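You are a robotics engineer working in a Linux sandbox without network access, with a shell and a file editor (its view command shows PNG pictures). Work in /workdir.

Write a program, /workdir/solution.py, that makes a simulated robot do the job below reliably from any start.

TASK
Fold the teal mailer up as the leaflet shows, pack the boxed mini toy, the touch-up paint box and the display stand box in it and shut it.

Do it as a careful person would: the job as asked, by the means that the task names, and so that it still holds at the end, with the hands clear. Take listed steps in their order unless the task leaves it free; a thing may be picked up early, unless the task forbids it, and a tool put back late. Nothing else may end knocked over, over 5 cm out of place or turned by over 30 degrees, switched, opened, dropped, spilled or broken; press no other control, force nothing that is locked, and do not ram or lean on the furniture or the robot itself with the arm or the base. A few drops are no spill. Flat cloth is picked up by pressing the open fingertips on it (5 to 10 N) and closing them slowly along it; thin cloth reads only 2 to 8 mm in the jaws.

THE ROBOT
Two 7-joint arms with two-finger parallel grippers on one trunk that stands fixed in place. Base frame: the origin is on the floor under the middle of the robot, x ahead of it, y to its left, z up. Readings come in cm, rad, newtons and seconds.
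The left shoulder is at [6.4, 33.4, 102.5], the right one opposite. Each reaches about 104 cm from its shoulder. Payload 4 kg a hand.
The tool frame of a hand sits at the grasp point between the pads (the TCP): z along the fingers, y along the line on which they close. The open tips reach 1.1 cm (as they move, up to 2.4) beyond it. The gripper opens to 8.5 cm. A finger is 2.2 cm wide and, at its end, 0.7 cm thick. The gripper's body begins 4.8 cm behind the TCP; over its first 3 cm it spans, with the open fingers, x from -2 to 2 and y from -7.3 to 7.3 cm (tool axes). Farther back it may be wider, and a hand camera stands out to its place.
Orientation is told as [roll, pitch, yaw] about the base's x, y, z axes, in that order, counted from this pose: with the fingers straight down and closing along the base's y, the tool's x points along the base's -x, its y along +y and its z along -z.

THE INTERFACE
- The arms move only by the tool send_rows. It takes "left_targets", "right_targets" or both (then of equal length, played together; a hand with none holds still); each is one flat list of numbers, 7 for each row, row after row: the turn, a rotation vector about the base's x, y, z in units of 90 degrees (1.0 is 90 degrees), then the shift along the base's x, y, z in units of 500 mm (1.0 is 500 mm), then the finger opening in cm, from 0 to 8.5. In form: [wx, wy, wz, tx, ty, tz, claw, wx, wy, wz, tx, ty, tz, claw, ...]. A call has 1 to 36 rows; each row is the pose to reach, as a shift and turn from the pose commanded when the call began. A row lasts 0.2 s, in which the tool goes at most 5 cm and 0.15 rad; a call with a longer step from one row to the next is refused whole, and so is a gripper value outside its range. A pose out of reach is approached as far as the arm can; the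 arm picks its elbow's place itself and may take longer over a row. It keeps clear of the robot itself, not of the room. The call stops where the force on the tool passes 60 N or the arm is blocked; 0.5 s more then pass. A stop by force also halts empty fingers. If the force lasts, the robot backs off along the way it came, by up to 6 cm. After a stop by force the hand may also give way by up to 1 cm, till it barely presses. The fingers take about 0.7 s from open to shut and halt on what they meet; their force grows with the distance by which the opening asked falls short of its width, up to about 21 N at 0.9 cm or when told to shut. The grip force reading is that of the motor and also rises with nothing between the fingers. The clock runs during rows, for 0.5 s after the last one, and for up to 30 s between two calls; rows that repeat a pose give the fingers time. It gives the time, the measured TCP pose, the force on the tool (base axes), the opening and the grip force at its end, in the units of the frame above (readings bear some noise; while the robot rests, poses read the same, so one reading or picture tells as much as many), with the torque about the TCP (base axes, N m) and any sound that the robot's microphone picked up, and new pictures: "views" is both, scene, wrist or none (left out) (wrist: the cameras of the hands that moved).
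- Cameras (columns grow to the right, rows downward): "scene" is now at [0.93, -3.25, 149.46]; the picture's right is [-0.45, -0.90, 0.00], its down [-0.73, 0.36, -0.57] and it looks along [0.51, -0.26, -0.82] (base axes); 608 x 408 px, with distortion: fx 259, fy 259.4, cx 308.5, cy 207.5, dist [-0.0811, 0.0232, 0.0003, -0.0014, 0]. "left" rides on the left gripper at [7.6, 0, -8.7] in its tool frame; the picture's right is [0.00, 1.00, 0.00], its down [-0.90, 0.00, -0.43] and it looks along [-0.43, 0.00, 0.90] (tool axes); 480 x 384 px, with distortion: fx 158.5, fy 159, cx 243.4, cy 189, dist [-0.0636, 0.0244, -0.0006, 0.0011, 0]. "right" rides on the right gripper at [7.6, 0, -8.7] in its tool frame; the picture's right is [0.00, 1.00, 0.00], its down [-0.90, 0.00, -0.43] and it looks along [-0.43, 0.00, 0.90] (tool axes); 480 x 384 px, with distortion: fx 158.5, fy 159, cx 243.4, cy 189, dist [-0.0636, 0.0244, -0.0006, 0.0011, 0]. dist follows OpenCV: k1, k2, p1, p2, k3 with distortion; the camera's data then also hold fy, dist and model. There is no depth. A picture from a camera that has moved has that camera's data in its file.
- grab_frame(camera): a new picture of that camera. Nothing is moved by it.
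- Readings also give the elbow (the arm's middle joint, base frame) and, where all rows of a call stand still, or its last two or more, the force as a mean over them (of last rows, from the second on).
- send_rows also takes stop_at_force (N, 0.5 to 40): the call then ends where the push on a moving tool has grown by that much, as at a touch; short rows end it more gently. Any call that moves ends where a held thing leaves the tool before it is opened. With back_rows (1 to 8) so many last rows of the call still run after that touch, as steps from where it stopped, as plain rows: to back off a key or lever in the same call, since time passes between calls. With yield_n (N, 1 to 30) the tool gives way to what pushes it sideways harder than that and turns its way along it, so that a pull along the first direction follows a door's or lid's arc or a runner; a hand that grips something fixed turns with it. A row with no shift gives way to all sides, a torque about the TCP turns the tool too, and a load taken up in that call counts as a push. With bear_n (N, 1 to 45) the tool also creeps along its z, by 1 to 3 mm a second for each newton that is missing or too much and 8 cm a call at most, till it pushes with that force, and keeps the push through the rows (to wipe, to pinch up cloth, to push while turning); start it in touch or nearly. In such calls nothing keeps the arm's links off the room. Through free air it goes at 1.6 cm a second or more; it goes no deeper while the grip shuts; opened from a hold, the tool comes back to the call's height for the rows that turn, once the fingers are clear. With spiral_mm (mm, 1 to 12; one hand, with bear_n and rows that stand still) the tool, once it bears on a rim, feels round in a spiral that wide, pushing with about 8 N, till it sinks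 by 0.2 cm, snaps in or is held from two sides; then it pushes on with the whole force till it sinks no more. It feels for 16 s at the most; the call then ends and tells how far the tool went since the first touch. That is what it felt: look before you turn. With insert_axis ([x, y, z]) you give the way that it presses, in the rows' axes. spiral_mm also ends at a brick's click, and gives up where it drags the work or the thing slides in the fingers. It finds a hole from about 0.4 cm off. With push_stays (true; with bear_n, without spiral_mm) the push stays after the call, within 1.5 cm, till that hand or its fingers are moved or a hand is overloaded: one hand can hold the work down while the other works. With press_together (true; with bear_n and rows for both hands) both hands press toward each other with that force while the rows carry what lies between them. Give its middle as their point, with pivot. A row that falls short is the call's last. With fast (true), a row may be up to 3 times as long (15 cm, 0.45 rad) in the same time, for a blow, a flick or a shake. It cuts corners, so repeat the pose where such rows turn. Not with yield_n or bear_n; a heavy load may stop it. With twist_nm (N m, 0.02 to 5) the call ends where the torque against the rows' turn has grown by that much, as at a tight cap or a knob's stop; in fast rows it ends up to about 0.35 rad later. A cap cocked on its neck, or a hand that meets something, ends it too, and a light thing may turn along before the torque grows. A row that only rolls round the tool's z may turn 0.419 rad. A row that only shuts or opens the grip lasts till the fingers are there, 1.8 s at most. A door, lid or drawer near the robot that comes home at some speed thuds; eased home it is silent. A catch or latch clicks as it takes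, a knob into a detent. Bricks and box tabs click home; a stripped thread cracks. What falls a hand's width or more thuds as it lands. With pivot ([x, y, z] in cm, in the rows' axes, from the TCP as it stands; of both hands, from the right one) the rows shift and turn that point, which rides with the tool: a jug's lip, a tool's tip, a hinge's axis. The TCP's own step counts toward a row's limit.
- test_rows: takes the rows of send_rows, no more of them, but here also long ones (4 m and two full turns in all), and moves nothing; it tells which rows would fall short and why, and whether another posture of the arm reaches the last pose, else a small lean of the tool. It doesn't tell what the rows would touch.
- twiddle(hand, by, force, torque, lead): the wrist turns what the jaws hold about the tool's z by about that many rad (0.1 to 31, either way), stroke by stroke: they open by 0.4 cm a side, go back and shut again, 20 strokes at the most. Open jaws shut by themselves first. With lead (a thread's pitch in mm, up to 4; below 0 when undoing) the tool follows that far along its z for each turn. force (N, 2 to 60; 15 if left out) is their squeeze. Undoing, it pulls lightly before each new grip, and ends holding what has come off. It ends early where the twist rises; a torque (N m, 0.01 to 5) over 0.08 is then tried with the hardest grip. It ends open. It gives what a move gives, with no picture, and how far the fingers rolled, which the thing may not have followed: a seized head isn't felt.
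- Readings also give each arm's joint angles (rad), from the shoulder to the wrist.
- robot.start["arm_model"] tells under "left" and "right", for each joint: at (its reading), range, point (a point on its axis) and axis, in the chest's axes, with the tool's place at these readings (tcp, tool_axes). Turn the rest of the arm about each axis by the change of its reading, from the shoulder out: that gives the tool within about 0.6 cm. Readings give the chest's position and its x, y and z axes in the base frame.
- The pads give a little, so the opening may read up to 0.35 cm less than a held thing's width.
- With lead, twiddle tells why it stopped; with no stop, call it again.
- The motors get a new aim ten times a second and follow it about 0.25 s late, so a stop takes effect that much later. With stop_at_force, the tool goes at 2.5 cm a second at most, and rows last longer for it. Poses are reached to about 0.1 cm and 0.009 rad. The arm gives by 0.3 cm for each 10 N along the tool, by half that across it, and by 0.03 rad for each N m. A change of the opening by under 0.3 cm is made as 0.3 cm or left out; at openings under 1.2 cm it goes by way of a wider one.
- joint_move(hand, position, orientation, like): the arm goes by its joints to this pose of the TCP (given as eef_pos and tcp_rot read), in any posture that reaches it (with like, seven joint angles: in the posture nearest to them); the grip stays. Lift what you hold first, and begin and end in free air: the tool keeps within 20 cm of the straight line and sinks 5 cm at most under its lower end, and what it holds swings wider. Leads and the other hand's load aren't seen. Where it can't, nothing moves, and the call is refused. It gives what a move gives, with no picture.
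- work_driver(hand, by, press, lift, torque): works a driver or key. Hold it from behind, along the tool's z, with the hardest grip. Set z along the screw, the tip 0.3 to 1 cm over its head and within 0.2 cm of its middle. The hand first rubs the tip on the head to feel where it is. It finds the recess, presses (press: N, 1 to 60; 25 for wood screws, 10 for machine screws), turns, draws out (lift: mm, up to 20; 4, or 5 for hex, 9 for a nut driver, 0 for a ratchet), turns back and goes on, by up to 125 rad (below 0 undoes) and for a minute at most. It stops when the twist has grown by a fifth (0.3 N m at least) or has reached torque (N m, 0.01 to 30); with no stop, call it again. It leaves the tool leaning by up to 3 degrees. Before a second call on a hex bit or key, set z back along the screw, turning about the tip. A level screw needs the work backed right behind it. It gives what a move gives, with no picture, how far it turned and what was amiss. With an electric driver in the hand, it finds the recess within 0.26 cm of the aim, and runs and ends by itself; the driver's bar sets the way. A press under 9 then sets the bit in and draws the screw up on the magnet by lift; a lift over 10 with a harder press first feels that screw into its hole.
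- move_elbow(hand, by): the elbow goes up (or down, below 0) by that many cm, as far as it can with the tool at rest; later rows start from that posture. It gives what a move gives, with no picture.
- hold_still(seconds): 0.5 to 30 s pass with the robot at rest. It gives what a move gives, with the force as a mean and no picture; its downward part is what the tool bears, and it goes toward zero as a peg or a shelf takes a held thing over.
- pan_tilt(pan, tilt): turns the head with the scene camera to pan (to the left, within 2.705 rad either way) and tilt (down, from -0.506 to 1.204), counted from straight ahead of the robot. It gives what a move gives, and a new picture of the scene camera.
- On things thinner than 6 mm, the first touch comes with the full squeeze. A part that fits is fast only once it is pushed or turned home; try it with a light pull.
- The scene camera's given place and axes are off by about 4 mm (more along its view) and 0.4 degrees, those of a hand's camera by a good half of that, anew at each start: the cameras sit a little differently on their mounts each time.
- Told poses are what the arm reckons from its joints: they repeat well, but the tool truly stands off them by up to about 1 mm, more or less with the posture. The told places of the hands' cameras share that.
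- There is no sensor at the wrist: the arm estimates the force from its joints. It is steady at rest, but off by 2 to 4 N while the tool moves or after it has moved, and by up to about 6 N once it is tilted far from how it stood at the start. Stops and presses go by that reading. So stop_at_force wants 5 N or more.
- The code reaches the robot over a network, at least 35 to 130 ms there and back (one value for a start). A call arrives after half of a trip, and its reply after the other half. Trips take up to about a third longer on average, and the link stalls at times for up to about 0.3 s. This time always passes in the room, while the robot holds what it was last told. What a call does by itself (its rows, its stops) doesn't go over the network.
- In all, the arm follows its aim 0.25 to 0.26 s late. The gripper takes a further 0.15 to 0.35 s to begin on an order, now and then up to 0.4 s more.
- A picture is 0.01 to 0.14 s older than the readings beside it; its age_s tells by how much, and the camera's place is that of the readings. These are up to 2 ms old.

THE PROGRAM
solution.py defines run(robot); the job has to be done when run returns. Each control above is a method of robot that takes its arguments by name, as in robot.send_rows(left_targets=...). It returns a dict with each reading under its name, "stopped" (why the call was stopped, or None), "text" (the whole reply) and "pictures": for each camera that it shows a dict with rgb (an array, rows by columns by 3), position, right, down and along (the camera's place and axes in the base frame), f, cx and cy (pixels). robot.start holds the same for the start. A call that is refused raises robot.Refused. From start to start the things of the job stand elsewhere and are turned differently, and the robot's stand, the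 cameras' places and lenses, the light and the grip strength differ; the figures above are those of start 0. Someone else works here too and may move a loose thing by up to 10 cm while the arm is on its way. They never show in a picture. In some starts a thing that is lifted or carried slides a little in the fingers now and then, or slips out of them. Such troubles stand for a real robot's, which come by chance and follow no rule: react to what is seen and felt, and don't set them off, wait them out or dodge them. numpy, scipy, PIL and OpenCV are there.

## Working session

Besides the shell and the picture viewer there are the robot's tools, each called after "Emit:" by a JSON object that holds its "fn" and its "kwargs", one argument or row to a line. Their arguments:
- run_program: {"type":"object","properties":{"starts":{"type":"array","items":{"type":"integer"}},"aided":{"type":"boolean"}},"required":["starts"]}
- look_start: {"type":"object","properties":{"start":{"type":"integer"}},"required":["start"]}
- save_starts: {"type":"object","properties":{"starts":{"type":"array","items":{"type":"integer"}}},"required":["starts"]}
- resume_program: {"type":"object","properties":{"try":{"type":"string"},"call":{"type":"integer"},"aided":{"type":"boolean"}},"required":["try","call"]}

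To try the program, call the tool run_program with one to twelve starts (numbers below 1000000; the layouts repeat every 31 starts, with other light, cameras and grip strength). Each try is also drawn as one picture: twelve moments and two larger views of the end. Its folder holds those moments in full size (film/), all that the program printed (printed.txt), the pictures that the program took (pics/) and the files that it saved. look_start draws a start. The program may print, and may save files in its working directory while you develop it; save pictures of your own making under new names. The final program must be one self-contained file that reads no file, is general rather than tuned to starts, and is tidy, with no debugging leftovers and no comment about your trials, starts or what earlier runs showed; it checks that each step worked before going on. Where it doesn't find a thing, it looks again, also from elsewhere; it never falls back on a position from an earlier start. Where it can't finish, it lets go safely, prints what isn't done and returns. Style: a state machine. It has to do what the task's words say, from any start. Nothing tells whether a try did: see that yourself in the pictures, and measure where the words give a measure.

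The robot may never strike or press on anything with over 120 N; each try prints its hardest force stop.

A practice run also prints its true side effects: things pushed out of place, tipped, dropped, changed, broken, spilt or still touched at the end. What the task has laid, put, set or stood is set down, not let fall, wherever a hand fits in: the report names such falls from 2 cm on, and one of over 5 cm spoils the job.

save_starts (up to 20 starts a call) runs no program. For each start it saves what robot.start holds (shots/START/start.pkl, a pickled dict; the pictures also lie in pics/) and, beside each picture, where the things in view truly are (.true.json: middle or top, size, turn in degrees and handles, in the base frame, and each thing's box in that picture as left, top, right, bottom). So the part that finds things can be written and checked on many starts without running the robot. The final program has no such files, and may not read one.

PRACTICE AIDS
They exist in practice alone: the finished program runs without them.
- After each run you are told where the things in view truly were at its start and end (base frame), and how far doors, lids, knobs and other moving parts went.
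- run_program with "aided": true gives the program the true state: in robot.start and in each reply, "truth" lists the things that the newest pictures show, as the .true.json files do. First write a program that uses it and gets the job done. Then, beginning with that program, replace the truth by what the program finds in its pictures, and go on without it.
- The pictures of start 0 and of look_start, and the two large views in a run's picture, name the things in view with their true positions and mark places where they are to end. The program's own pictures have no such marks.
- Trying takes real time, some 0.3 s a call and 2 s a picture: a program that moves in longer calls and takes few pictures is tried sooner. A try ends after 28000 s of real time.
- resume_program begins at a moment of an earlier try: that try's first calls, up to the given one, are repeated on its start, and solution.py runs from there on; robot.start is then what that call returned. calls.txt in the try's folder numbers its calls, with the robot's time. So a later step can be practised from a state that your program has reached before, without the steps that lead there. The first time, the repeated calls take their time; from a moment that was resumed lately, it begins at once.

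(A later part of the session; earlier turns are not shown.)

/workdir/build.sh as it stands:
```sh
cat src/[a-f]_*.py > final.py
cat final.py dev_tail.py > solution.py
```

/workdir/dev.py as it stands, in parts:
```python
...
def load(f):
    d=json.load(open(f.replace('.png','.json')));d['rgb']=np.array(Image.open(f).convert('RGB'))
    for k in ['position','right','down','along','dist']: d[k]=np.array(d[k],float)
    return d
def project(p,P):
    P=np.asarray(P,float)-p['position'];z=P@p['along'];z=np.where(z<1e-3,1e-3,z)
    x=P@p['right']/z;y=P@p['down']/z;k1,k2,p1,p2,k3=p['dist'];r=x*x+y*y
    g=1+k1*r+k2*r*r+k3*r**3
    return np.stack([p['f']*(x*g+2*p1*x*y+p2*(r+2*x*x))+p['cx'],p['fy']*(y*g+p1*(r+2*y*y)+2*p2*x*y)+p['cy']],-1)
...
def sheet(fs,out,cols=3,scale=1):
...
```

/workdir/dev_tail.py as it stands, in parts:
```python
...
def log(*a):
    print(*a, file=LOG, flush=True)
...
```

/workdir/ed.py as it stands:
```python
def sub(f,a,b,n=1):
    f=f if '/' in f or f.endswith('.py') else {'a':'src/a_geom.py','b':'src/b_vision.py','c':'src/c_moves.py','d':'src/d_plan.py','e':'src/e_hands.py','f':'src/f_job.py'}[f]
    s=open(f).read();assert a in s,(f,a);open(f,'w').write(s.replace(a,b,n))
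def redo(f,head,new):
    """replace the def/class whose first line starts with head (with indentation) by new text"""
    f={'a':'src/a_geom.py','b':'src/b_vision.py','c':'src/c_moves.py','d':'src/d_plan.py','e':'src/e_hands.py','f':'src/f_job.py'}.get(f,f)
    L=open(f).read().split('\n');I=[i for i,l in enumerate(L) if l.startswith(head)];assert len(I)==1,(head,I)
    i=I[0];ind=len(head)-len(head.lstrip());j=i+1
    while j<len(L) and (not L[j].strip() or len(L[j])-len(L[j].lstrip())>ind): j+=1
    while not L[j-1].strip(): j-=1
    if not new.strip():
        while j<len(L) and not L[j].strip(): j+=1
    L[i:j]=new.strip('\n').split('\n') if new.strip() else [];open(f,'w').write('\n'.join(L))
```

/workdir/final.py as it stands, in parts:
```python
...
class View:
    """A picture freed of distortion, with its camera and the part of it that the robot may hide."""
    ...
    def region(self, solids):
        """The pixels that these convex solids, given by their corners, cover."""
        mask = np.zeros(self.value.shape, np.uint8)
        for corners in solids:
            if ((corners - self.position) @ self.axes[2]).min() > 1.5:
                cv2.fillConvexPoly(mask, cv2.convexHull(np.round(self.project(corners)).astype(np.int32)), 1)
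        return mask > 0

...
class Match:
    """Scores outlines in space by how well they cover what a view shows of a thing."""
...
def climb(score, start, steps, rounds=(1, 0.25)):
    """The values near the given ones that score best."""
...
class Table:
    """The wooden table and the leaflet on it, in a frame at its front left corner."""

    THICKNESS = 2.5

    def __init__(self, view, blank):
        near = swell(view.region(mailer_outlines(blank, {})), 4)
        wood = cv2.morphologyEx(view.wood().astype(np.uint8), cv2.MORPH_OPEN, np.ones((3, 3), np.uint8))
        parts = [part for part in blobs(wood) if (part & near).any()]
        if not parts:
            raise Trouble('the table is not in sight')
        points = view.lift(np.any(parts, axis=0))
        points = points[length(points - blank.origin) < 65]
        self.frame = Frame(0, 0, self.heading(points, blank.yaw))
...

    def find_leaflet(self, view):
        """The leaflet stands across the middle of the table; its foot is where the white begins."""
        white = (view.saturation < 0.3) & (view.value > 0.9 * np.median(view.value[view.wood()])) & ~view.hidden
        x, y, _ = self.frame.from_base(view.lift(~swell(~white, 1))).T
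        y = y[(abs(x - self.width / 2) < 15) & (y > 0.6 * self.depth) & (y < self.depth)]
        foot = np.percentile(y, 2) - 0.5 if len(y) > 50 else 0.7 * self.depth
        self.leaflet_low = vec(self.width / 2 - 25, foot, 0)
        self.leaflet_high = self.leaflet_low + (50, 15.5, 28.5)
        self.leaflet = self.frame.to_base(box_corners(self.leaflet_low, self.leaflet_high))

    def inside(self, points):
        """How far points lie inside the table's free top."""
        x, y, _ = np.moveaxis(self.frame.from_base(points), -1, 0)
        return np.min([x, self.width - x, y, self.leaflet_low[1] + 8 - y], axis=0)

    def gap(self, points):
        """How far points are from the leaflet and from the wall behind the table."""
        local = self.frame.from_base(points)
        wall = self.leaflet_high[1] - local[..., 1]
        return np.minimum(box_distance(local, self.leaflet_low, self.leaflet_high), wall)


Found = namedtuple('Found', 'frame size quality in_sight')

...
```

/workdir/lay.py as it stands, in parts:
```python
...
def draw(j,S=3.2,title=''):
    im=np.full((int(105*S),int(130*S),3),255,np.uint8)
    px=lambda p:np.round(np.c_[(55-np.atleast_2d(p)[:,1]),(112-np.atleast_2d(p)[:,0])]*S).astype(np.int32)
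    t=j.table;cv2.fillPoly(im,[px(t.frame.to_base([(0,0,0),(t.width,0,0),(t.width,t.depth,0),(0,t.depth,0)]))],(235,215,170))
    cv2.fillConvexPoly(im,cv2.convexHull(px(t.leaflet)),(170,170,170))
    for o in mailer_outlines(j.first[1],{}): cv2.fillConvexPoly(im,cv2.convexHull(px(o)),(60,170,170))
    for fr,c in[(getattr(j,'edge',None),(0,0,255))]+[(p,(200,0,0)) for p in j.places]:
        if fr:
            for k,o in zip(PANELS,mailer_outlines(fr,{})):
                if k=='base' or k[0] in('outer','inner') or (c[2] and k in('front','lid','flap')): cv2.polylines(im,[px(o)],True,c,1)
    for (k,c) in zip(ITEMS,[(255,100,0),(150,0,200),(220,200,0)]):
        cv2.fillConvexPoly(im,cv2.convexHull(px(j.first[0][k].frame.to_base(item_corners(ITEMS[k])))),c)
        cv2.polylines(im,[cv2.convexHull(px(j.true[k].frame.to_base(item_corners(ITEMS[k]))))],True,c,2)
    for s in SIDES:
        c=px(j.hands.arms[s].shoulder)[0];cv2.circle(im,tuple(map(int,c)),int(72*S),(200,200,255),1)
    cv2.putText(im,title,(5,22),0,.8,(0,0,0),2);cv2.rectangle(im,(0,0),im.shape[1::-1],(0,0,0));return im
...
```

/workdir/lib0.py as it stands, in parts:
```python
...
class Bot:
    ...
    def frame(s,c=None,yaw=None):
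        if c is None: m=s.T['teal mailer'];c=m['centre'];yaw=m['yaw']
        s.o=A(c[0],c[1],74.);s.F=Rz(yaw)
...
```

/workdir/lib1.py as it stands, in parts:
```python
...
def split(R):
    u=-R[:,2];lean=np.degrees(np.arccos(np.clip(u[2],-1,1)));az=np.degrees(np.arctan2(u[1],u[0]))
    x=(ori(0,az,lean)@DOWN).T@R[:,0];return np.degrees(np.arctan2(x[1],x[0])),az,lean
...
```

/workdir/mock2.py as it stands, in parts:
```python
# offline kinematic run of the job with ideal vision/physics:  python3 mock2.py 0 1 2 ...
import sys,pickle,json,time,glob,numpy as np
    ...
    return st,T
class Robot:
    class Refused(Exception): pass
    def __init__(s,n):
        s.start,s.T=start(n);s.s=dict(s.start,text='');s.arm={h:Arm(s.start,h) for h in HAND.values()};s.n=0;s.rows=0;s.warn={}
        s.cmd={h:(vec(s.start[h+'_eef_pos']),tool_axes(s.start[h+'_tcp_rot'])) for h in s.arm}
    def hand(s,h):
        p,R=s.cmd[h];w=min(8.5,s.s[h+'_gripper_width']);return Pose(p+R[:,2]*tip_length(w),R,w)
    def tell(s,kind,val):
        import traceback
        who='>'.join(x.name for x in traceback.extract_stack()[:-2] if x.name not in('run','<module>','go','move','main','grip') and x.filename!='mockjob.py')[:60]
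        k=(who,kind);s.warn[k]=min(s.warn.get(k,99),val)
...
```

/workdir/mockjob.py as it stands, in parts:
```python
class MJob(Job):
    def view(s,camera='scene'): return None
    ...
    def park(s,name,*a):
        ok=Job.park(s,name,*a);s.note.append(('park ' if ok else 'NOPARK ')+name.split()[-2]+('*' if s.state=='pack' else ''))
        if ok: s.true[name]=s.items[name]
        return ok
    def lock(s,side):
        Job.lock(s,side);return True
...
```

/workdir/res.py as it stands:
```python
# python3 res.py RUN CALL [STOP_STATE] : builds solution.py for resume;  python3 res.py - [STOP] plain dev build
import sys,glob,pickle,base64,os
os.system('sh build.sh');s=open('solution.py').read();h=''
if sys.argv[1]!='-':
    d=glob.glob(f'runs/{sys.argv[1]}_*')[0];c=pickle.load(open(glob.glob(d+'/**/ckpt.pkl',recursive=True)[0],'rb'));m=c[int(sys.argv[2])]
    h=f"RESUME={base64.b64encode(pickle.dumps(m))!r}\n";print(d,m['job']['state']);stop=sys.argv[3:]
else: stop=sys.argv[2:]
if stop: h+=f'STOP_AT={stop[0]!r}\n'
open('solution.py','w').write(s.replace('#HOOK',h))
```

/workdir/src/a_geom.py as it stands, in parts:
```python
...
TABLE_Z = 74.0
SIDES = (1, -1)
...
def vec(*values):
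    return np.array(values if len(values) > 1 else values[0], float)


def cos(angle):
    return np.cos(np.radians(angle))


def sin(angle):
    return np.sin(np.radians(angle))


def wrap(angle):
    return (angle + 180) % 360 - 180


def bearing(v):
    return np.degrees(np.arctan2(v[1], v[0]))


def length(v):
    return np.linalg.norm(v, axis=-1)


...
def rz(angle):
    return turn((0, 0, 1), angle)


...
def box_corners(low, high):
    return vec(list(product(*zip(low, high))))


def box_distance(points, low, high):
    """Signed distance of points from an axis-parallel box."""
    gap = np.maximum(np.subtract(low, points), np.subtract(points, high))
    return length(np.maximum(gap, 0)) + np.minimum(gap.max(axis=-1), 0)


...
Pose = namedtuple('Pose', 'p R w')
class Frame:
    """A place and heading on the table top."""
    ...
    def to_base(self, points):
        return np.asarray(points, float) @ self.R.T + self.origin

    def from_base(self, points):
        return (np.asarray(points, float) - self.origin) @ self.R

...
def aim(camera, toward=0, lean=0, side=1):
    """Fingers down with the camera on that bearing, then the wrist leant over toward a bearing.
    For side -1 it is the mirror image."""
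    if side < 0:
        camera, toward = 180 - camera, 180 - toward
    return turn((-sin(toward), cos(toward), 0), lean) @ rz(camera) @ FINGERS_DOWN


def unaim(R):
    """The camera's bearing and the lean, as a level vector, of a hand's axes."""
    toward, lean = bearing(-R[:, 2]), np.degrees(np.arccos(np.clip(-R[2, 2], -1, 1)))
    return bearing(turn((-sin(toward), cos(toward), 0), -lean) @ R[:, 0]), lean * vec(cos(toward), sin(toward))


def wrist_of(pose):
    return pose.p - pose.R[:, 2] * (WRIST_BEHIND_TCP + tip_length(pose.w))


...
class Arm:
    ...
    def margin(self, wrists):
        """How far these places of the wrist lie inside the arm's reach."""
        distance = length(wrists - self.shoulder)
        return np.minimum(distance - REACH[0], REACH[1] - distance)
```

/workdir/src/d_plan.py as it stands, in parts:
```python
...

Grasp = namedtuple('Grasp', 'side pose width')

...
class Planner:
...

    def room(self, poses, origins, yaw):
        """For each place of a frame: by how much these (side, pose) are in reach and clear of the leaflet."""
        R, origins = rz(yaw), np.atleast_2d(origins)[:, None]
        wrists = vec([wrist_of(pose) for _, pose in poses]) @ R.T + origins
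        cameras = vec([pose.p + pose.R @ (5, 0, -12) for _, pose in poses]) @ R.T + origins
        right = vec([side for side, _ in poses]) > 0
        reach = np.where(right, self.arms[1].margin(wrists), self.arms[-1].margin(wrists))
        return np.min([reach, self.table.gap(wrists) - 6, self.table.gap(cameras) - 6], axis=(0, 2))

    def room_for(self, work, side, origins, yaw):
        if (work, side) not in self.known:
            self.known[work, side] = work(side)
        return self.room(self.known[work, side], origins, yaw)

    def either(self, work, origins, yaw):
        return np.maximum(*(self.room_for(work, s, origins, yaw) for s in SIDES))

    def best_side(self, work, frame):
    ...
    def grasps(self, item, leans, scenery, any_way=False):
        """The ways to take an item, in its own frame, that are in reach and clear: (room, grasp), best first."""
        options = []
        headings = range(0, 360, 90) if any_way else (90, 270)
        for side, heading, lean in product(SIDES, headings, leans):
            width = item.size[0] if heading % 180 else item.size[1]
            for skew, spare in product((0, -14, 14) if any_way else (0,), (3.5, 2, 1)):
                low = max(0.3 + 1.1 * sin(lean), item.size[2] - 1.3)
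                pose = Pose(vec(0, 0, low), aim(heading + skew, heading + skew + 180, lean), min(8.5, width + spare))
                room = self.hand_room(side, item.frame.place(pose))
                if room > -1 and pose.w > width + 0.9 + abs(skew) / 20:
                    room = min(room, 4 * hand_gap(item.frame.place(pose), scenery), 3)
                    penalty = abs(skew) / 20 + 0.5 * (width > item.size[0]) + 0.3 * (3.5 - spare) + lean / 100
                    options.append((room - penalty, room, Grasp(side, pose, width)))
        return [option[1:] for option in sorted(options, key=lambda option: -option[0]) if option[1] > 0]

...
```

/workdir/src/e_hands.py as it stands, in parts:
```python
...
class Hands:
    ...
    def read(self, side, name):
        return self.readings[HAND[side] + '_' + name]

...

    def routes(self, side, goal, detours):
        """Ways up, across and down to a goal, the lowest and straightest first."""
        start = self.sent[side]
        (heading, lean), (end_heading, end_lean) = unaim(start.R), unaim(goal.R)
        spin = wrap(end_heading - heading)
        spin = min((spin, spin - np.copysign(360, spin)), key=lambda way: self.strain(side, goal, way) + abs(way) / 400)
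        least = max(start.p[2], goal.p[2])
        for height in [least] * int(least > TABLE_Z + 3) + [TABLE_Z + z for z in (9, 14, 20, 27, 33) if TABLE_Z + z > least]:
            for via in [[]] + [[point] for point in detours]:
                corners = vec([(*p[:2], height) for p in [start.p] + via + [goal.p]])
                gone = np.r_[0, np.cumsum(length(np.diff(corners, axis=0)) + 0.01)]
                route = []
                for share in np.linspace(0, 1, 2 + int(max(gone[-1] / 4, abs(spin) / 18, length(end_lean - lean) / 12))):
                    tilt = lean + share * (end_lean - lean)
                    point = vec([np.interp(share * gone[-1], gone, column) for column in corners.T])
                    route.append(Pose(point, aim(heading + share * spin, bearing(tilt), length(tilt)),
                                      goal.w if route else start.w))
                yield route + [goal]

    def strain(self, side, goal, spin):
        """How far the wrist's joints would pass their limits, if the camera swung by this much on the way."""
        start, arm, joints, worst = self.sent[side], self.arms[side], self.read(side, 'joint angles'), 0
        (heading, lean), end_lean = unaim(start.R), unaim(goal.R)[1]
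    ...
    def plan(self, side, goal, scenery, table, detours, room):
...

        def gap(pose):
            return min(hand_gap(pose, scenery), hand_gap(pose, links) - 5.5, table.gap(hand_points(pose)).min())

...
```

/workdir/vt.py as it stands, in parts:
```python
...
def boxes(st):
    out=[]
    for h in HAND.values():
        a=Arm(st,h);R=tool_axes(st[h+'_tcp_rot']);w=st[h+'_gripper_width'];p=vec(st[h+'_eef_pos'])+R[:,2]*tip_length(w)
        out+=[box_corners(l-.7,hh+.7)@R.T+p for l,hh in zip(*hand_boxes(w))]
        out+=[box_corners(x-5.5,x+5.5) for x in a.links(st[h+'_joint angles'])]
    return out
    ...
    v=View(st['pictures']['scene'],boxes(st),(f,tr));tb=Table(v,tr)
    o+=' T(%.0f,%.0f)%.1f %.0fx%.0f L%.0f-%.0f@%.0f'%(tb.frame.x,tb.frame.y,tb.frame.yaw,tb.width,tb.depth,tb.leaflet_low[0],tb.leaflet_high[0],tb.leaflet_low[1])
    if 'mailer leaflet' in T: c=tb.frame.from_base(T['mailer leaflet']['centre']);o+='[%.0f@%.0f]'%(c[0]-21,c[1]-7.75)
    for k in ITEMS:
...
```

```bash
cd /workdir && python3 - <<'E'
from dev import *
import pickle
# leaflet geometry: draw a guessed board on some pictures
ims=[]
for n,cam in((3,'scene'),(19,'scene'),(9,'scene'),(13,'scene')):
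    p=load(f'shots/{n}/pics/000_{cam}.png');T={t['name']:t for t in json.load(open(f'shots/{n}/pics/000_{cam}.true.json'))['things']}
    t=T.get('mailer leaflet');print(t)
    if not t: continue
    a=np.radians(t['yaw']);R=np.array([[np.cos(a),-np.sin(a),0],[np.sin(a),np.cos(a),0],[0,0,1]]);c=np.array([*t['centre'][:2],74])
    P=np.array([(-21,-7.75,0),(21,-7.75,0),(21,1.3,28.3),(-21,1.3,28.3)])@R.T+c
    im=cv2.resize(p['rgb'],None,fx=3,fy=3,interpolation=cv2.INTER_CUBIC);uv=(project(p,P)+.5)*3
    for u in uv: cv2.circle(im,tuple(u.astype(int)),4,(255,0,0),1)
    m=uv.mean(0).astype(int);ims.append(im[max(0,m[1]-220):m[1]+220,max(0,m[0]-280):m[0]+280].copy())
sheet(ims,'tmp/a.png',2)
E
```

```text
{'name': 'mailer leaflet', 'centre': [86.0, 21.5, 88.2], 'size': [42.0, 15.5, 28.3], 'yaw': -45.0, 'tilt': 0, 'foot_top_z': [74.0, 102.3], 'box': [219, 73, 342, 196]}
{'name': 'mailer leaflet', 'centre': [55.6, 71.6, 88.2], 'size': [42.0, 15.5, 28.3], 'yaw': 1.0, 'tilt': 0, 'foot_top_z': [74.0, 102.3], 'box': [164, 81, 289, 232]}
{'name': 'mailer leaflet', 'centre': [82.5, 25.1, 88.2], 'size': [42.0, 15.5, 28.3], 'yaw': -45.0, 'tilt': 0, 'foot_top_z': [74.0, 102.3], 'box': [206, 47, 341, 179]}
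{'name': 'mailer leaflet', 'centre': [80.9, 27.5, 88.2], 'size': [42.0, 15.5, 28.3], 'yaw': -46.0, 'tilt': 0, 'foot_top_z': [74.0, 102.3], 'box': [177, 93, 308, 216]}
```

View /workdir/tmp/a.png

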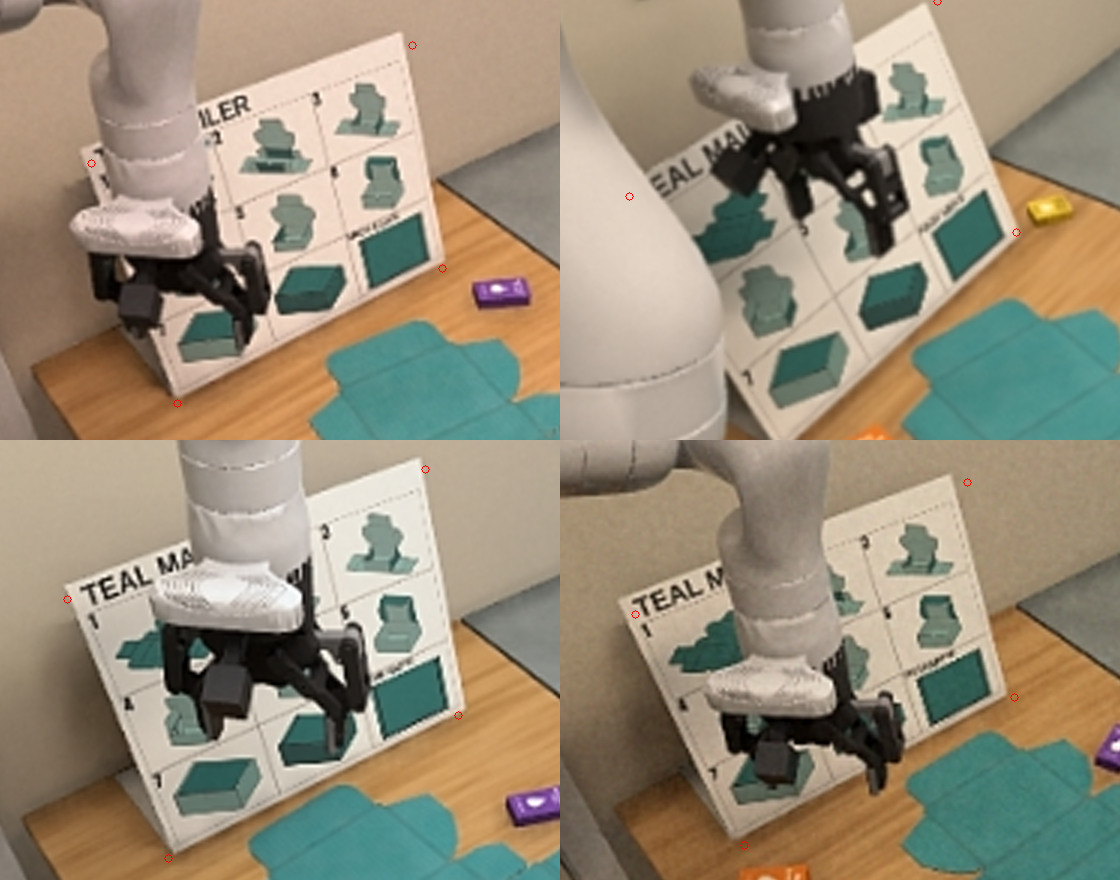

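```bash
cd /workdir && python3 - <<'E'
from ed import *
sub('b',"    THICKNESS = 2.5\n","    THICKNESS = 2.5\n    LEAFLET_WIDTH, LEAFLET_DEPTH, LEAFLET_HEIGHT, LEAFLET_LEAN = 42, 15.5, 28.5, 17\n")
redo('b','    def find_leaflet(','''
    def find_leaflet(self, view):
        """The leaflet is a board that leans back; it shows white where the table would show wood."""
        def board(x, foot, height):
            return self.frame.to_base([(x + end * self.LEAFLET_WIDTH / 2, foot + along * sin(self.LEAFLET_LEAN),
                                        along * cos(self.LEAFLET_LEAN)) for end in SIDES for along in (0, height)])

        def score(values):
            return match.score([board(*values, 9)])
        wood = view.wood()
        white = (view.saturation < 0.33) & (view.value > 0.8 * np.median(view.value[wood])) & ~view.hidden
        top = self.frame.to_base(box_corners((0, 0, 0), (self.width, self.depth, 0)))
        match = Match(view, ((1.0 * white - wood) * view.region([top])).astype(np.float32), top, 2)
        start = max(product(self.width / 2 + np.arange(-6, 7, 2), self.depth * np.arange(0.55, 0.9, 0.02)),
                    key=lambda values: score(values) - 2 * abs(values[0] - self.width / 2))
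        self.leaflet_x, self.leaflet_foot = climb(score, start, (1, 1))
        self.leaflet = board(self.leaflet_x, self.leaflet_foot - 1, self.LEAFLET_HEIGHT + 2)
''')
sub('b',"self.leaflet_low[1] + 8 - y]","self.leaflet_foot + 8 - y]")
redo('b','    def gap(','''
    def gap(self, points):
        """How far points are from the leaflet and from the wall behind the table."""
        x, y, z = np.moveaxis(self.frame.from_base(points) - (self.leaflet_x, self.leaflet_foot, 0), -1, 0)
        outside = np.stack([np.abs(x) - self.LEAFLET_WIDTH / 2, z * sin(self.LEAFLET_LEAN) - y * cos(self.LEAFLET_LEAN),
                            z - self.LEAFLET_HEIGHT], axis=-1)
        return np.minimum(box_distance(outside, -100, 0), self.LEAFLET_DEPTH - y) - 0.7
''')
sub('vt.py',"""' T(%.0f,%.0f)%.1f %.0fx%.0f L%.0f-%.0f@%.0f'%(tb.frame.x,tb.frame.y,tb.frame.yaw,tb.width,tb.depth,tb.leaflet_low[0],tb.leaflet_high[0],tb.leaflet_low[1])""","""' %.0fx%.0f L%.1f@%.1f'%(tb.width,tb.depth,tb.leaflet_x,tb.leaflet_foot)""")
sub('vt.py',"'[%.0f@%.0f]'%(c[0]-21,c[1]-7.75)","'[%.1f@%.1f]'%(c[0],c[1]-7.75)")
redo('e','    def routes(','''
    def routes(self, side, goal, detours):
        """Ways up, across and down to a goal, the lowest and straightest first."""
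        start = self.sent[side]
        (heading, lean), (end_heading, end_lean) = unaim(start.R), unaim(goal.R)
        spin = wrap(end_heading - heading)
        spin = min((spin, spin - np.copysign(360, spin)), key=lambda way: self.strain(side, goal, way) + abs(way) / 400)
        least = max(min(start.p[2], goal.p[2]), TABLE_Z + 3.5)
        heights = [least] + [TABLE_Z + z for z in (9, 14, 20, 27, 33) if TABLE_Z + z > least + 1]
        for height, via, haste in product(heights, [[]] + [[point] for point in detours], (1, 0.4, 2.5)):
            corners = vec([(*start.p[:2], max(start.p[2], height))] + [(*point[:2], height) for point in via]
                          + [(*goal.p[:2], max(goal.p[2], height))])
            gone = np.r_[0, np.cumsum(length(np.diff(corners, axis=0)) + 0.01)]
            route = []
            for share in np.linspace(0, 1, 2 + int(max(gone[-1] / 4, abs(spin) / 18, length(end_lean - lean) / 12))):
                turned = share if haste == 1 else np.interp(share, (0, 1 / (1 + haste), 1), (0, haste / (1 + haste), 1))
                tilt = lean + turned * (end_lean - lean)
                point = vec([np.interp(share * gone[-1], gone, column) for column in corners.T])
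                route.append(Pose(point, aim(heading + turned * spin, bearing(tilt), length(tilt)),
                                  goal.w if route else start.w))
            yield route + [goal]
''')
sub('d',"+ 0.3 * (3.5 - spare) + lean / 100\n","+ 0.3 * (3.5 - spare) + lean / 100\n                    penalty += length(item.frame.origin - self.arms[side].shoulder) / 12\n")
sub('lay.py',"cv2.fillConvexPoly(im,cv2.convexHull(px(t.leaflet))","cv2.fillConvexPoly(im,cv2.convexHull(px(t.leaflet))")
sub('mock2.py',"class Robot:","quiet=print\nclass Robot:")
sub('mockjob.py',"        if ok: s.true[name]=s.items[name]\n","        if ok: s.true[name]=s.items[name]\n        elif s.state=='pack': s.tries['pack']=99\n")
E
python3 vt.py | cut -d'|' -f1 | cut -d' ' -f1,2,6- | tr '\n' ';'
```

```text
 0 -0.3 66x65 L33.8@54.1 ; 1 0.3 66x63 L36.2@49.2 ; 2 0.1 65x64 L31.6@49.1 ; 3 -0.4 67x65 L33.5@49.4[33.6@48.4] ; 4 0.5 65x64 L32.9@48.8 ; 5 0.6 66x64 L37.4@53.4 ; 6 0.5 66x65 L43.8@53.4 ; 7 0.5 66x64 L33.0@49.1 ; 8 -0.3 66x62 L32.9@48.4 ; 9 0.2 66x63 L32.9@48.6[33.0@48.2] ;10 dM 67x64 L30.1@49.9 ;11 dM 66x63 L32.5@49.4 ;12 dM 67x63 L33.6@49.4 ;13 dM 66x63 L30.2@49.6[30.0@48.5] ;14 dM 66x64 L32.7@48.6 ;15 dM 66x65 L39.5@49.7 ;16 dM 66x64 L37.6@51.9 ;17 dM 66x64 L39.7@48.5 ;18 dM 66x64 L33.2@49.9 ;19 dM 65x59 L31.9@48.4[32.4@48.6] ;20 dM 66x63 L34.6@48.4 ;21 dM 66x64 L33.5@49.0 ;22 dM 67x63 L33.2@49.0 ;23 dM 66x62 L31.4@50.6 ;24 dM 65x64 L31.4@48.9 ;25 dM 65x64 L33.0@49.7 ;26 dM 66x75 L33.7@50.1 ;27 dM 67x64 L28.9@49.8 ;28 dM 66x64 L32.9@49.2 ;29 dM 66x64 L32.2@48.8 ;30 dM 66x63 L30.0@49.4 ;
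```

```bash
cd /workdir && cat > t.py <<'E'
exec(open('vt.py').read().split("if __name__")[0])
from dev import sheet
ims=[]
for n in (0,5,6,16,15,26):
    st,T=start(n);v=View(st['pictures']['scene'],boxes(st));m=T['teal mailer'];tr=Frame(*m['centre'][:2],m['yaw']);tb=Table(v,tr)
    im=v.rgb.astype(np.uint8).copy();wood=v.wood();white=(v.saturation < 0.33) & (v.value > 0.8 * np.median(v.value[wood])) & ~v.hidden
    im[v.hidden]//=2;im[white]=(im[white]*.5+(0,0,127)).astype(np.uint8);im[wood]=(im[wood]*.6+(0,100,0)).astype(np.uint8)
    cv2.polylines(im,[cv2.convexHull(v.project(tb.leaflet).astype(np.int32))],True,(255,0,0))
    u=v.project(tb.leaflet).mean(0).astype(int);ims.append(cv2.resize(im[max(0,u[1]-70):u[1]+90,max(0,u[0]-100):u[0]+100],None,fx=2.2,fy=2.2))
sheet(ims,'tmp/a.png',3)
E
python3 t.py
```

```text
(no output)
```

View /workdir/tmp/a.png

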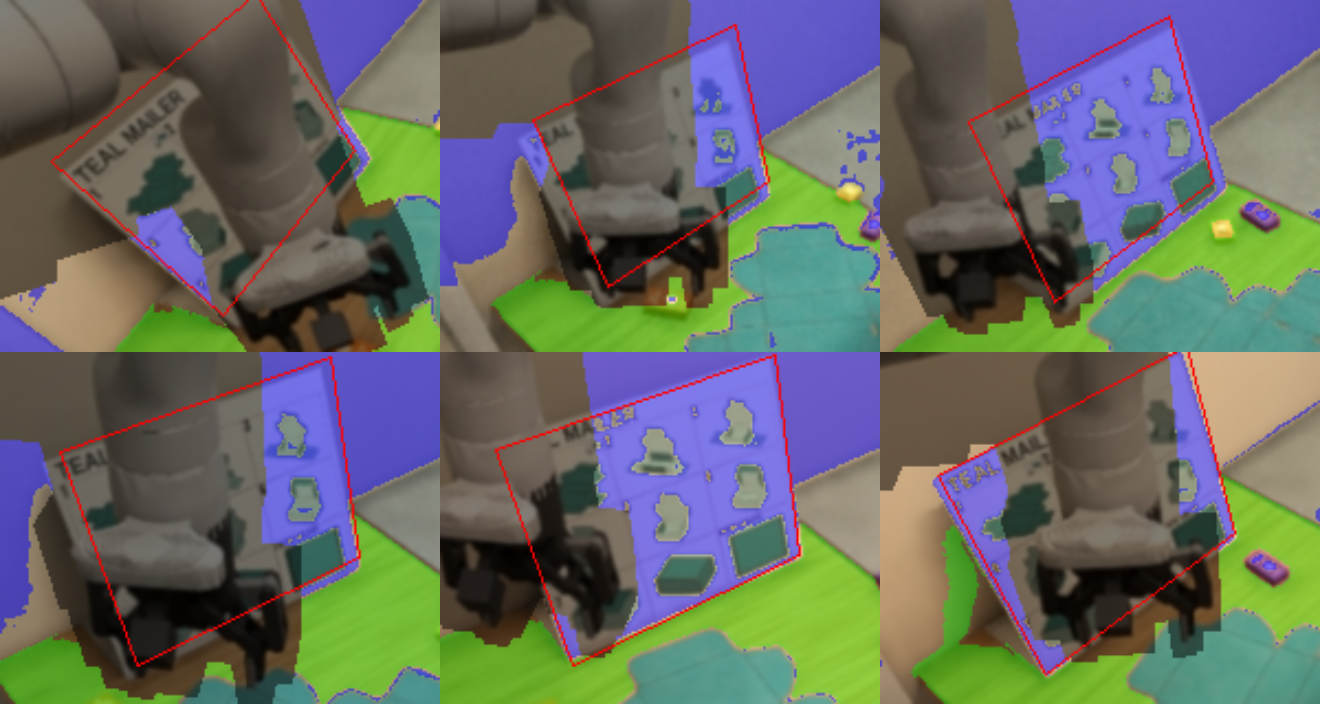

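```bash
cd /workdir && python3 - <<'E'
from ed import *
sub('b',"            return match.score([board(*values, 9)])\n","            return match.score([board(*values, self.LEAFLET_HEIGHT)]) - 2 * abs(values[0] - self.width / 2) - 2 * values[1]\n")
sub('b',"""self.depth * np.arange(0.55, 0.9, 0.02)),
                    key=lambda values: score(values) - 2 * abs(values[0] - self.width / 2))""","""self.depth * np.arange(0.6, 0.9, 0.02)), key=score)""")
E
python3 vt.py | cut -d'|' -f1 | grep -o 'L.*' | tr '\n' ';'; echo
cat > mall.sh <<'E'
export OMP_NUM_THREADS=1 OPENBLAS_NUM_THREADS=1
echo $@ | tr ' ' '\n' | xargs -P2 -I{} sh -c 'python3 mock2.py {} > tmp/m_{} 2>&1'
for n in $@; do grep -v "^The mailer" tmp/m_$n | uniq | cut -c1-190; done
E
sh mall.sh 0 1 2 3 4 5 6 7 8 9 10 13 14 15 16 17
```

```text
L31.8@48.3 ;L35.9@48.8 ;L31.3@48.8 ;L33.3@49.1[33.6@48.4] ;L32.7@48.6 ;L33.8@49.1 ;L43.5@49.3 ;L32.8@48.9 ;L32.9@48.2 ;L33.0@48.4[33.0@48.2] ;L30.3@48.8 ;L32.3@48.9 ;L33.1@48.8 ;L30.0@49.2[30.0@48.5] ;L32.6@48.4 ;L39.3@49.1 ;L35.4@48.7 ;L39.4@48.0 ;L32.7@49.2 ;L32.1@48.5[32.4@48.6] ;L34.6@47.7 ;L33.2@48.2 ;L33.0@48.6 ;L30.4@48.9 ;L31.3@48.7 ;L32.6@48.5 ;L32.9@48.7 ;L28.8@49.3 ;L32.8@48.9 ;L32.1@48.6 ;L29.9@48.8 ;
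0 calls 333 rows 3654 cpu 58s park mini park paint park stand edge(56 -31 -29)r15.5 carry(52 -17 -74)r3.8/1.4
      l leaflet pack>pick -0.8 
1 calls 317 rows 3104 cpu 51s park paint park stand edge(49 -3 -31)r5.6 carry(55 2 -76)r4.1/3.0
2 calls 305 rows 3201 cpu 45s park stand edge(56 -14 -53)r4.8 carry(57 -7 -78)r3.9/1.5
3 calls 319 rows 3234 cpu 49s park mini park paint edge(51 -11 -52)r4.1 carry(55 -5 -77)r4.1/2.9
      hands back_crease>settle>approach>travel -3.9; back_crease>lift -3.9 +3
      l scenery back_crease>settle>approach>travel -0.7 
4 calls 306 rows 3157 cpu 42s park paint edge(47 -12 -42)r5.4 carry(52 -10 -77)r3.8/4.3
      hands back_crease>lift -8.5; back_crease>settle>approach>travel -8.5 +6
      l scenery back_crease>settle>approach>travel -0.7 
5 calls 305 rows 3321 cpu 39s park stand edge(48 -23 -84)r10.8 carry(55 -12 -79)r3.9/2.7
6 calls 331 rows 3430 cpu 49s park mini park stand park paint edge(55 -23 -38)r13.4 carry(54 -12 -78)r5.4/2.5
7 calls 319 rows 3251 cpu 47s park mini park stand edge(58 -16 -62)r3.9 carry(56 -6 -77)r4.0/1.8
8 calls 320 rows 3380 cpu 50s park paint park stand edge(62 -19 -75)r3.6 carry(54 -4 -75)r3.7/2.0
9 calls 304 rows 3099 cpu 49s park stand edge(46 -4 -40)r4.4 carry(53 -6 -75)r3.0/3.3
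      hands back_crease>lift -4.9; back_crease>settle>approach>travel -4.8 +3
      l scenery back_crease>settle>approach>travel -0.7; side_walls>approach>travel -0.1 
10 calls 290 rows 2932 cpu 41s edge(50 8 -102)r13.2 carry(53 8 -102)r6.3/4.4
13 calls 318 rows 3200 cpu 49s park paint park stand edge(53 -11 -44)r5.2 carry(55 -4 -74)r4.8/1.5
      l leaflet pack>pick -0.2 
14 calls 306 rows 3155 cpu 44s park paint edge(54 -19 -49)r4.9 carry(52 -10 -74)r4.1/2.5
15 calls 319 rows 3132 cpu 48s park stand park paint edge(49 -2 -53)r4.6 carry(53 3 -78)r4.1/2.0
16 calls 319 rows 3196 cpu 36s park stand park paint edge(51 -7 -21)r10.2 carry(56 1 -76)r4.0/1.8
17 calls 333 rows 3260 cpu 42s park paint park stand edge(52 -4 -40)r6.2 carry(57 1 -75)r3.6/0.6 carry(55 2 -80)r2.8/4.3
```

```bash
cd /workdir && python3 - <<'E'
from ed import *
redo('d','    def room(','''
    def room(self, poses, origins, yaw):
        """For each place of a frame: by how much these (side, pose) are in reach, clear of the leaflet,
        and on their own side of the other arm."""
        R, origins = rz(yaw), np.atleast_2d(origins)[:, None]
        wrists = vec([wrist_of(pose) for _, pose in poses]) @ R.T + origins
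        cameras = vec([pose.p + pose.R @ (5, 0, -12) for _, pose in poses]) @ R.T + origins
        sides = vec([side for side, _ in poses])
        rooms = [self.table.gap(wrists) - 6, self.table.gap(cameras) - 6]
        for s in set(sides):
            arm, own = self.arms[s], wrists[:, sides == s]
            rooms.append(arm.margin(own))
            way = (own.mean(axis=1, keepdims=True) - arm.shoulder) * (1, 1, 0)
            across = np.cross(way / length(way)[..., None], wrists[:, sides != s] - arm.shoulder)[..., 2]
            rooms.append((s * across - ARMS_APART) / 2)
        return np.hstack(rooms).min(axis=1)
''')
sub('d',"Grasp = namedtuple","ARMS_APART = 14\n\nGrasp = namedtuple")
E
sh mall.sh 3 4 9 11 12 18 20 22 23 24 25 26 27 28 29 30
```

```text
3 calls 318 rows 3240 cpu 51s park mini park paint edge(56 -14 -52)r5.3 carry(55 -5 -77)r4.1/2.9
4 calls 305 rows 3051 cpu 45s park paint edge(49 -15 -42)r2.8 carry(51 -8 -77)r3.3/4.5
9 calls 304 rows 3053 cpu 52s park stand edge(49 -9 -40)r3.2 carry(53 -6 -75)r3.0/3.3
      l scenery side_walls>approach>travel -0.1 
11 calls 352 rows 4192 cpu 89s park mini park paint park stand edge(40 -51 -102)r-8.6 carry(48 -33 -102)r2.5/-3.1 carry(44 -45 -102)r-5.6/3.9
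      l ik back_crease>pin>approach>travel -28.8; back_crease>pin -15.7 +3
      r ik back_crease>stroke>approach>travel -12.6; front_wall>stroke>approach>travel -12.6 +3
      r j1 front_wall>stand_by>travel -0.1 
      r j7 flap -0.0 
12 calls 327 rows 3726 cpu 69s park stand edge(33 -52 -80)r2.7 carry(44 -36 -100)r1.1/-2.1 carry(46 -42 -100)r-4.2/3.6
      hands side_walls>release_front_wall -6.0; side_walls>stand_by>travel -6.0 +5
      r j1 overhang>stand_by>travel -1.2; side_walls>stand_by>travel -0.6 +8
      r j7 side_walls -0.4; side_walls>release_front_wall -0.4 +3
      r leaflet clear_the_way>park>pick -0.6 
18 calls 320 rows 3221 cpu 54s park mini park paint edge(51 1 -26)r2.8 carry(56 8 -76)r4.5/2.2
      l ik pack>carry>travel -1.8 
20 calls 290 rows 2940 cpu 45s edge(48 -7 -81)r-3.6 carry(51 -5 -86)r4.9/2.8
      r ik back_crease>stroke>approach>travel -1.7; front_wall>stroke>approach>travel -1.7 +2
      r scenery pack>pick>travel -0.4 
22 calls 316 rows 3224 cpu 54s park mini park paint edge(54 -5 -50)r4.0 carry(56 1 -75)r4.2/1.7
23 calls 331 rows 3425 cpu 63s park mini park stand park paint edge(59 -23 -63)r4.9 carry(51 -8 -78)r3.6/4.6
24 calls 318 rows 3322 cpu 51s park paint park stand edge(54 -22 -34)r0.0 carry(55 -12 -79)r3.6/2.8
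25 calls 318 rows 3158 cpu 49s park stand park paint edge(55 -14 -40)r4.6 carry(54 -4 -75)r4.1/2.9
26 calls 332 rows 3440 cpu 58s park mini park paint park stand edge(55 -24 -29)r-2.6 carry(55 -13 -79)r3.5/2.8
27 calls 318 rows 3243 cpu 51s park stand park paint edge(56 -6 -54)r4.1 carry(55 -1 -74)r3.1/1.5
      l leaflet pack>pick -0.5 
28 calls 331 rows 3382 cpu 51s park mini park stand park paint edge(56 -15 -54)r4.7 carry(54 -5 -74)r3.8/1.8
29 calls 304 rows 3115 cpu 48s park paint edge(54 -12 -49)r3.8 carry(54 -4 -74)r4.0/2.2
30 calls 305 rows 3026 cpu 49s park stand edge(47 -7 -35)r2.7 carry(54 -4 -75)r4.2/2.9
```

```bash
cd /workdir && python3 - <<'E'
from ed import *
redo('d','    def room(','''
    def room(self, poses, origins, yaw):
        """For each place of a frame: by how much these (side, pose) are in reach, clear of the leaflet,
        and away from under the other arm."""
        R, origins = rz(yaw), np.atleast_2d(origins)[:, None]
        wrists = vec([wrist_of(pose) for _, pose in poses]) @ R.T + origins
        cameras = vec([pose.p + pose.R @ (5, 0, -12) for _, pose in poses]) @ R.T + origins
        sides = vec([side for side, _ in poses])
        rooms = [self.table.gap(wrists) - 6, self.table.gap(cameras) - 6]
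        for s in set(sides):
            arm, own = self.arms[s], wrists[:, sides == s]
            span, other = (own.mean(axis=1, keepdims=True) - arm.shoulder)[..., :2], (wrists[:, sides != s] - arm.shoulder)[..., :2]
            share = np.clip((other * span).sum(axis=-1) / length(span) ** 2, 0, 1)
            rooms += [arm.margin(own), (length(other - share[..., None] * span) - ARMS_APART) / 2]
        return np.hstack(rooms).min(axis=1)
''')
E
sh mall.sh 3 4 11 12 19 20 24 26 
```

```text
3 calls 318 rows 3240 cpu 52s park mini park paint edge(56 -14 -52)r5.3 carry(55 -5 -77)r4.1/2.9
4 calls 318 rows 3243 cpu 49s park stand park paint edge(50 -17 -42)r4.5 carry(54 -11 -77)r3.8/2.6
11 calls 322 rows 3800 cpu 63s park mini park stand edge(38 -23 -102)r4.2 carry(46 -31 -82)r3.7/4.1
pack: there is no way to take the display stand box
Not done: pack, lid place, wings, flap, shut
12 calls 190 rows 2187 cpu 66s NOPARK mini NOPARK paint NOPARK stand edge(33 -52 -80)r2.7 carry(42 -36 -85)r2.3/2.2 NOPARK stand*
      hands side_walls>lock -8.1; side_walls -8.0 +5
      r j1 side_walls>stand_by>travel -0.6; side_walls -0.2 +3
19 calls 350 rows 4043 cpu 88s park mini park paint park stand edge(58 25 -16)r2.8 carry(45 32 -61)r-3.7/-11.3 carry(55 26 -71)r-18.4/-3.6
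      l arm-leaflet ears>stroke>approach>travel -3.2; wings>stroke>approach>travel -3.2 +4
      l ik pack>carry>travel -6.0; pack -3.7 +3
      l j5 side_walls>stand_by>travel -0.1 
      l leaflet wings>stroke -2.9; wings>stroke>approach>travel -2.9 +7
      r ik wings>stroke>approach>travel -16.7; wings>stroke -13.6 
20 calls 290 rows 2884 cpu 47s edge(50 7 -81)r9.4 carry(53 5 -81)r5.5/2.1
      l j7 back_crease>stroke>approach>travel 0.0; front_wall>stroke>approach>travel 0.0 
24 calls 318 rows 3304 cpu 54s park paint park stand edge(54 -22 -34)r10.7 carry(53 -10 -74)r4.7/1.5
26 calls 332 rows 3411 cpu 50s park mini park paint park stand edge(52 -21 -29)r9.7 carry(54 -11 -74)r4.4/1.6
```

```bash
cd /workdir && python3 res.py - && cat > lg.py <<'E'
# python3 lg.py RUN [from to]  : state summary, or calls in range
import sys,glob,re
for r in sys.argv[1].split(','):
    d=glob.glob(f'runs/{r}_*')[0];L=open(d+'/log.txt').read().splitlines();print('#',d)
    if len(sys.argv)==2:
        for l in L:
            if not l.startswith('  ') or 'stopped' in l or 'REFUSED' in l or l.startswith('  File'): print(l[:200])
    else:
        a,b=int(sys.argv[2]),int(sys.argv[3]);n=0
        for l in L:
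            m=re.match(r'  (\d+) ',l)
            if m: n=int(m[1])
            if a<=n<=b and ('stand_by' not in l or 'stopped' in l or len(sys.argv)>4): print(re.sub(r'^(  \d+ )\w+>?',r'\1',l).replace('approach>travel','go')[:190])
E
```

```text
(no output)
```

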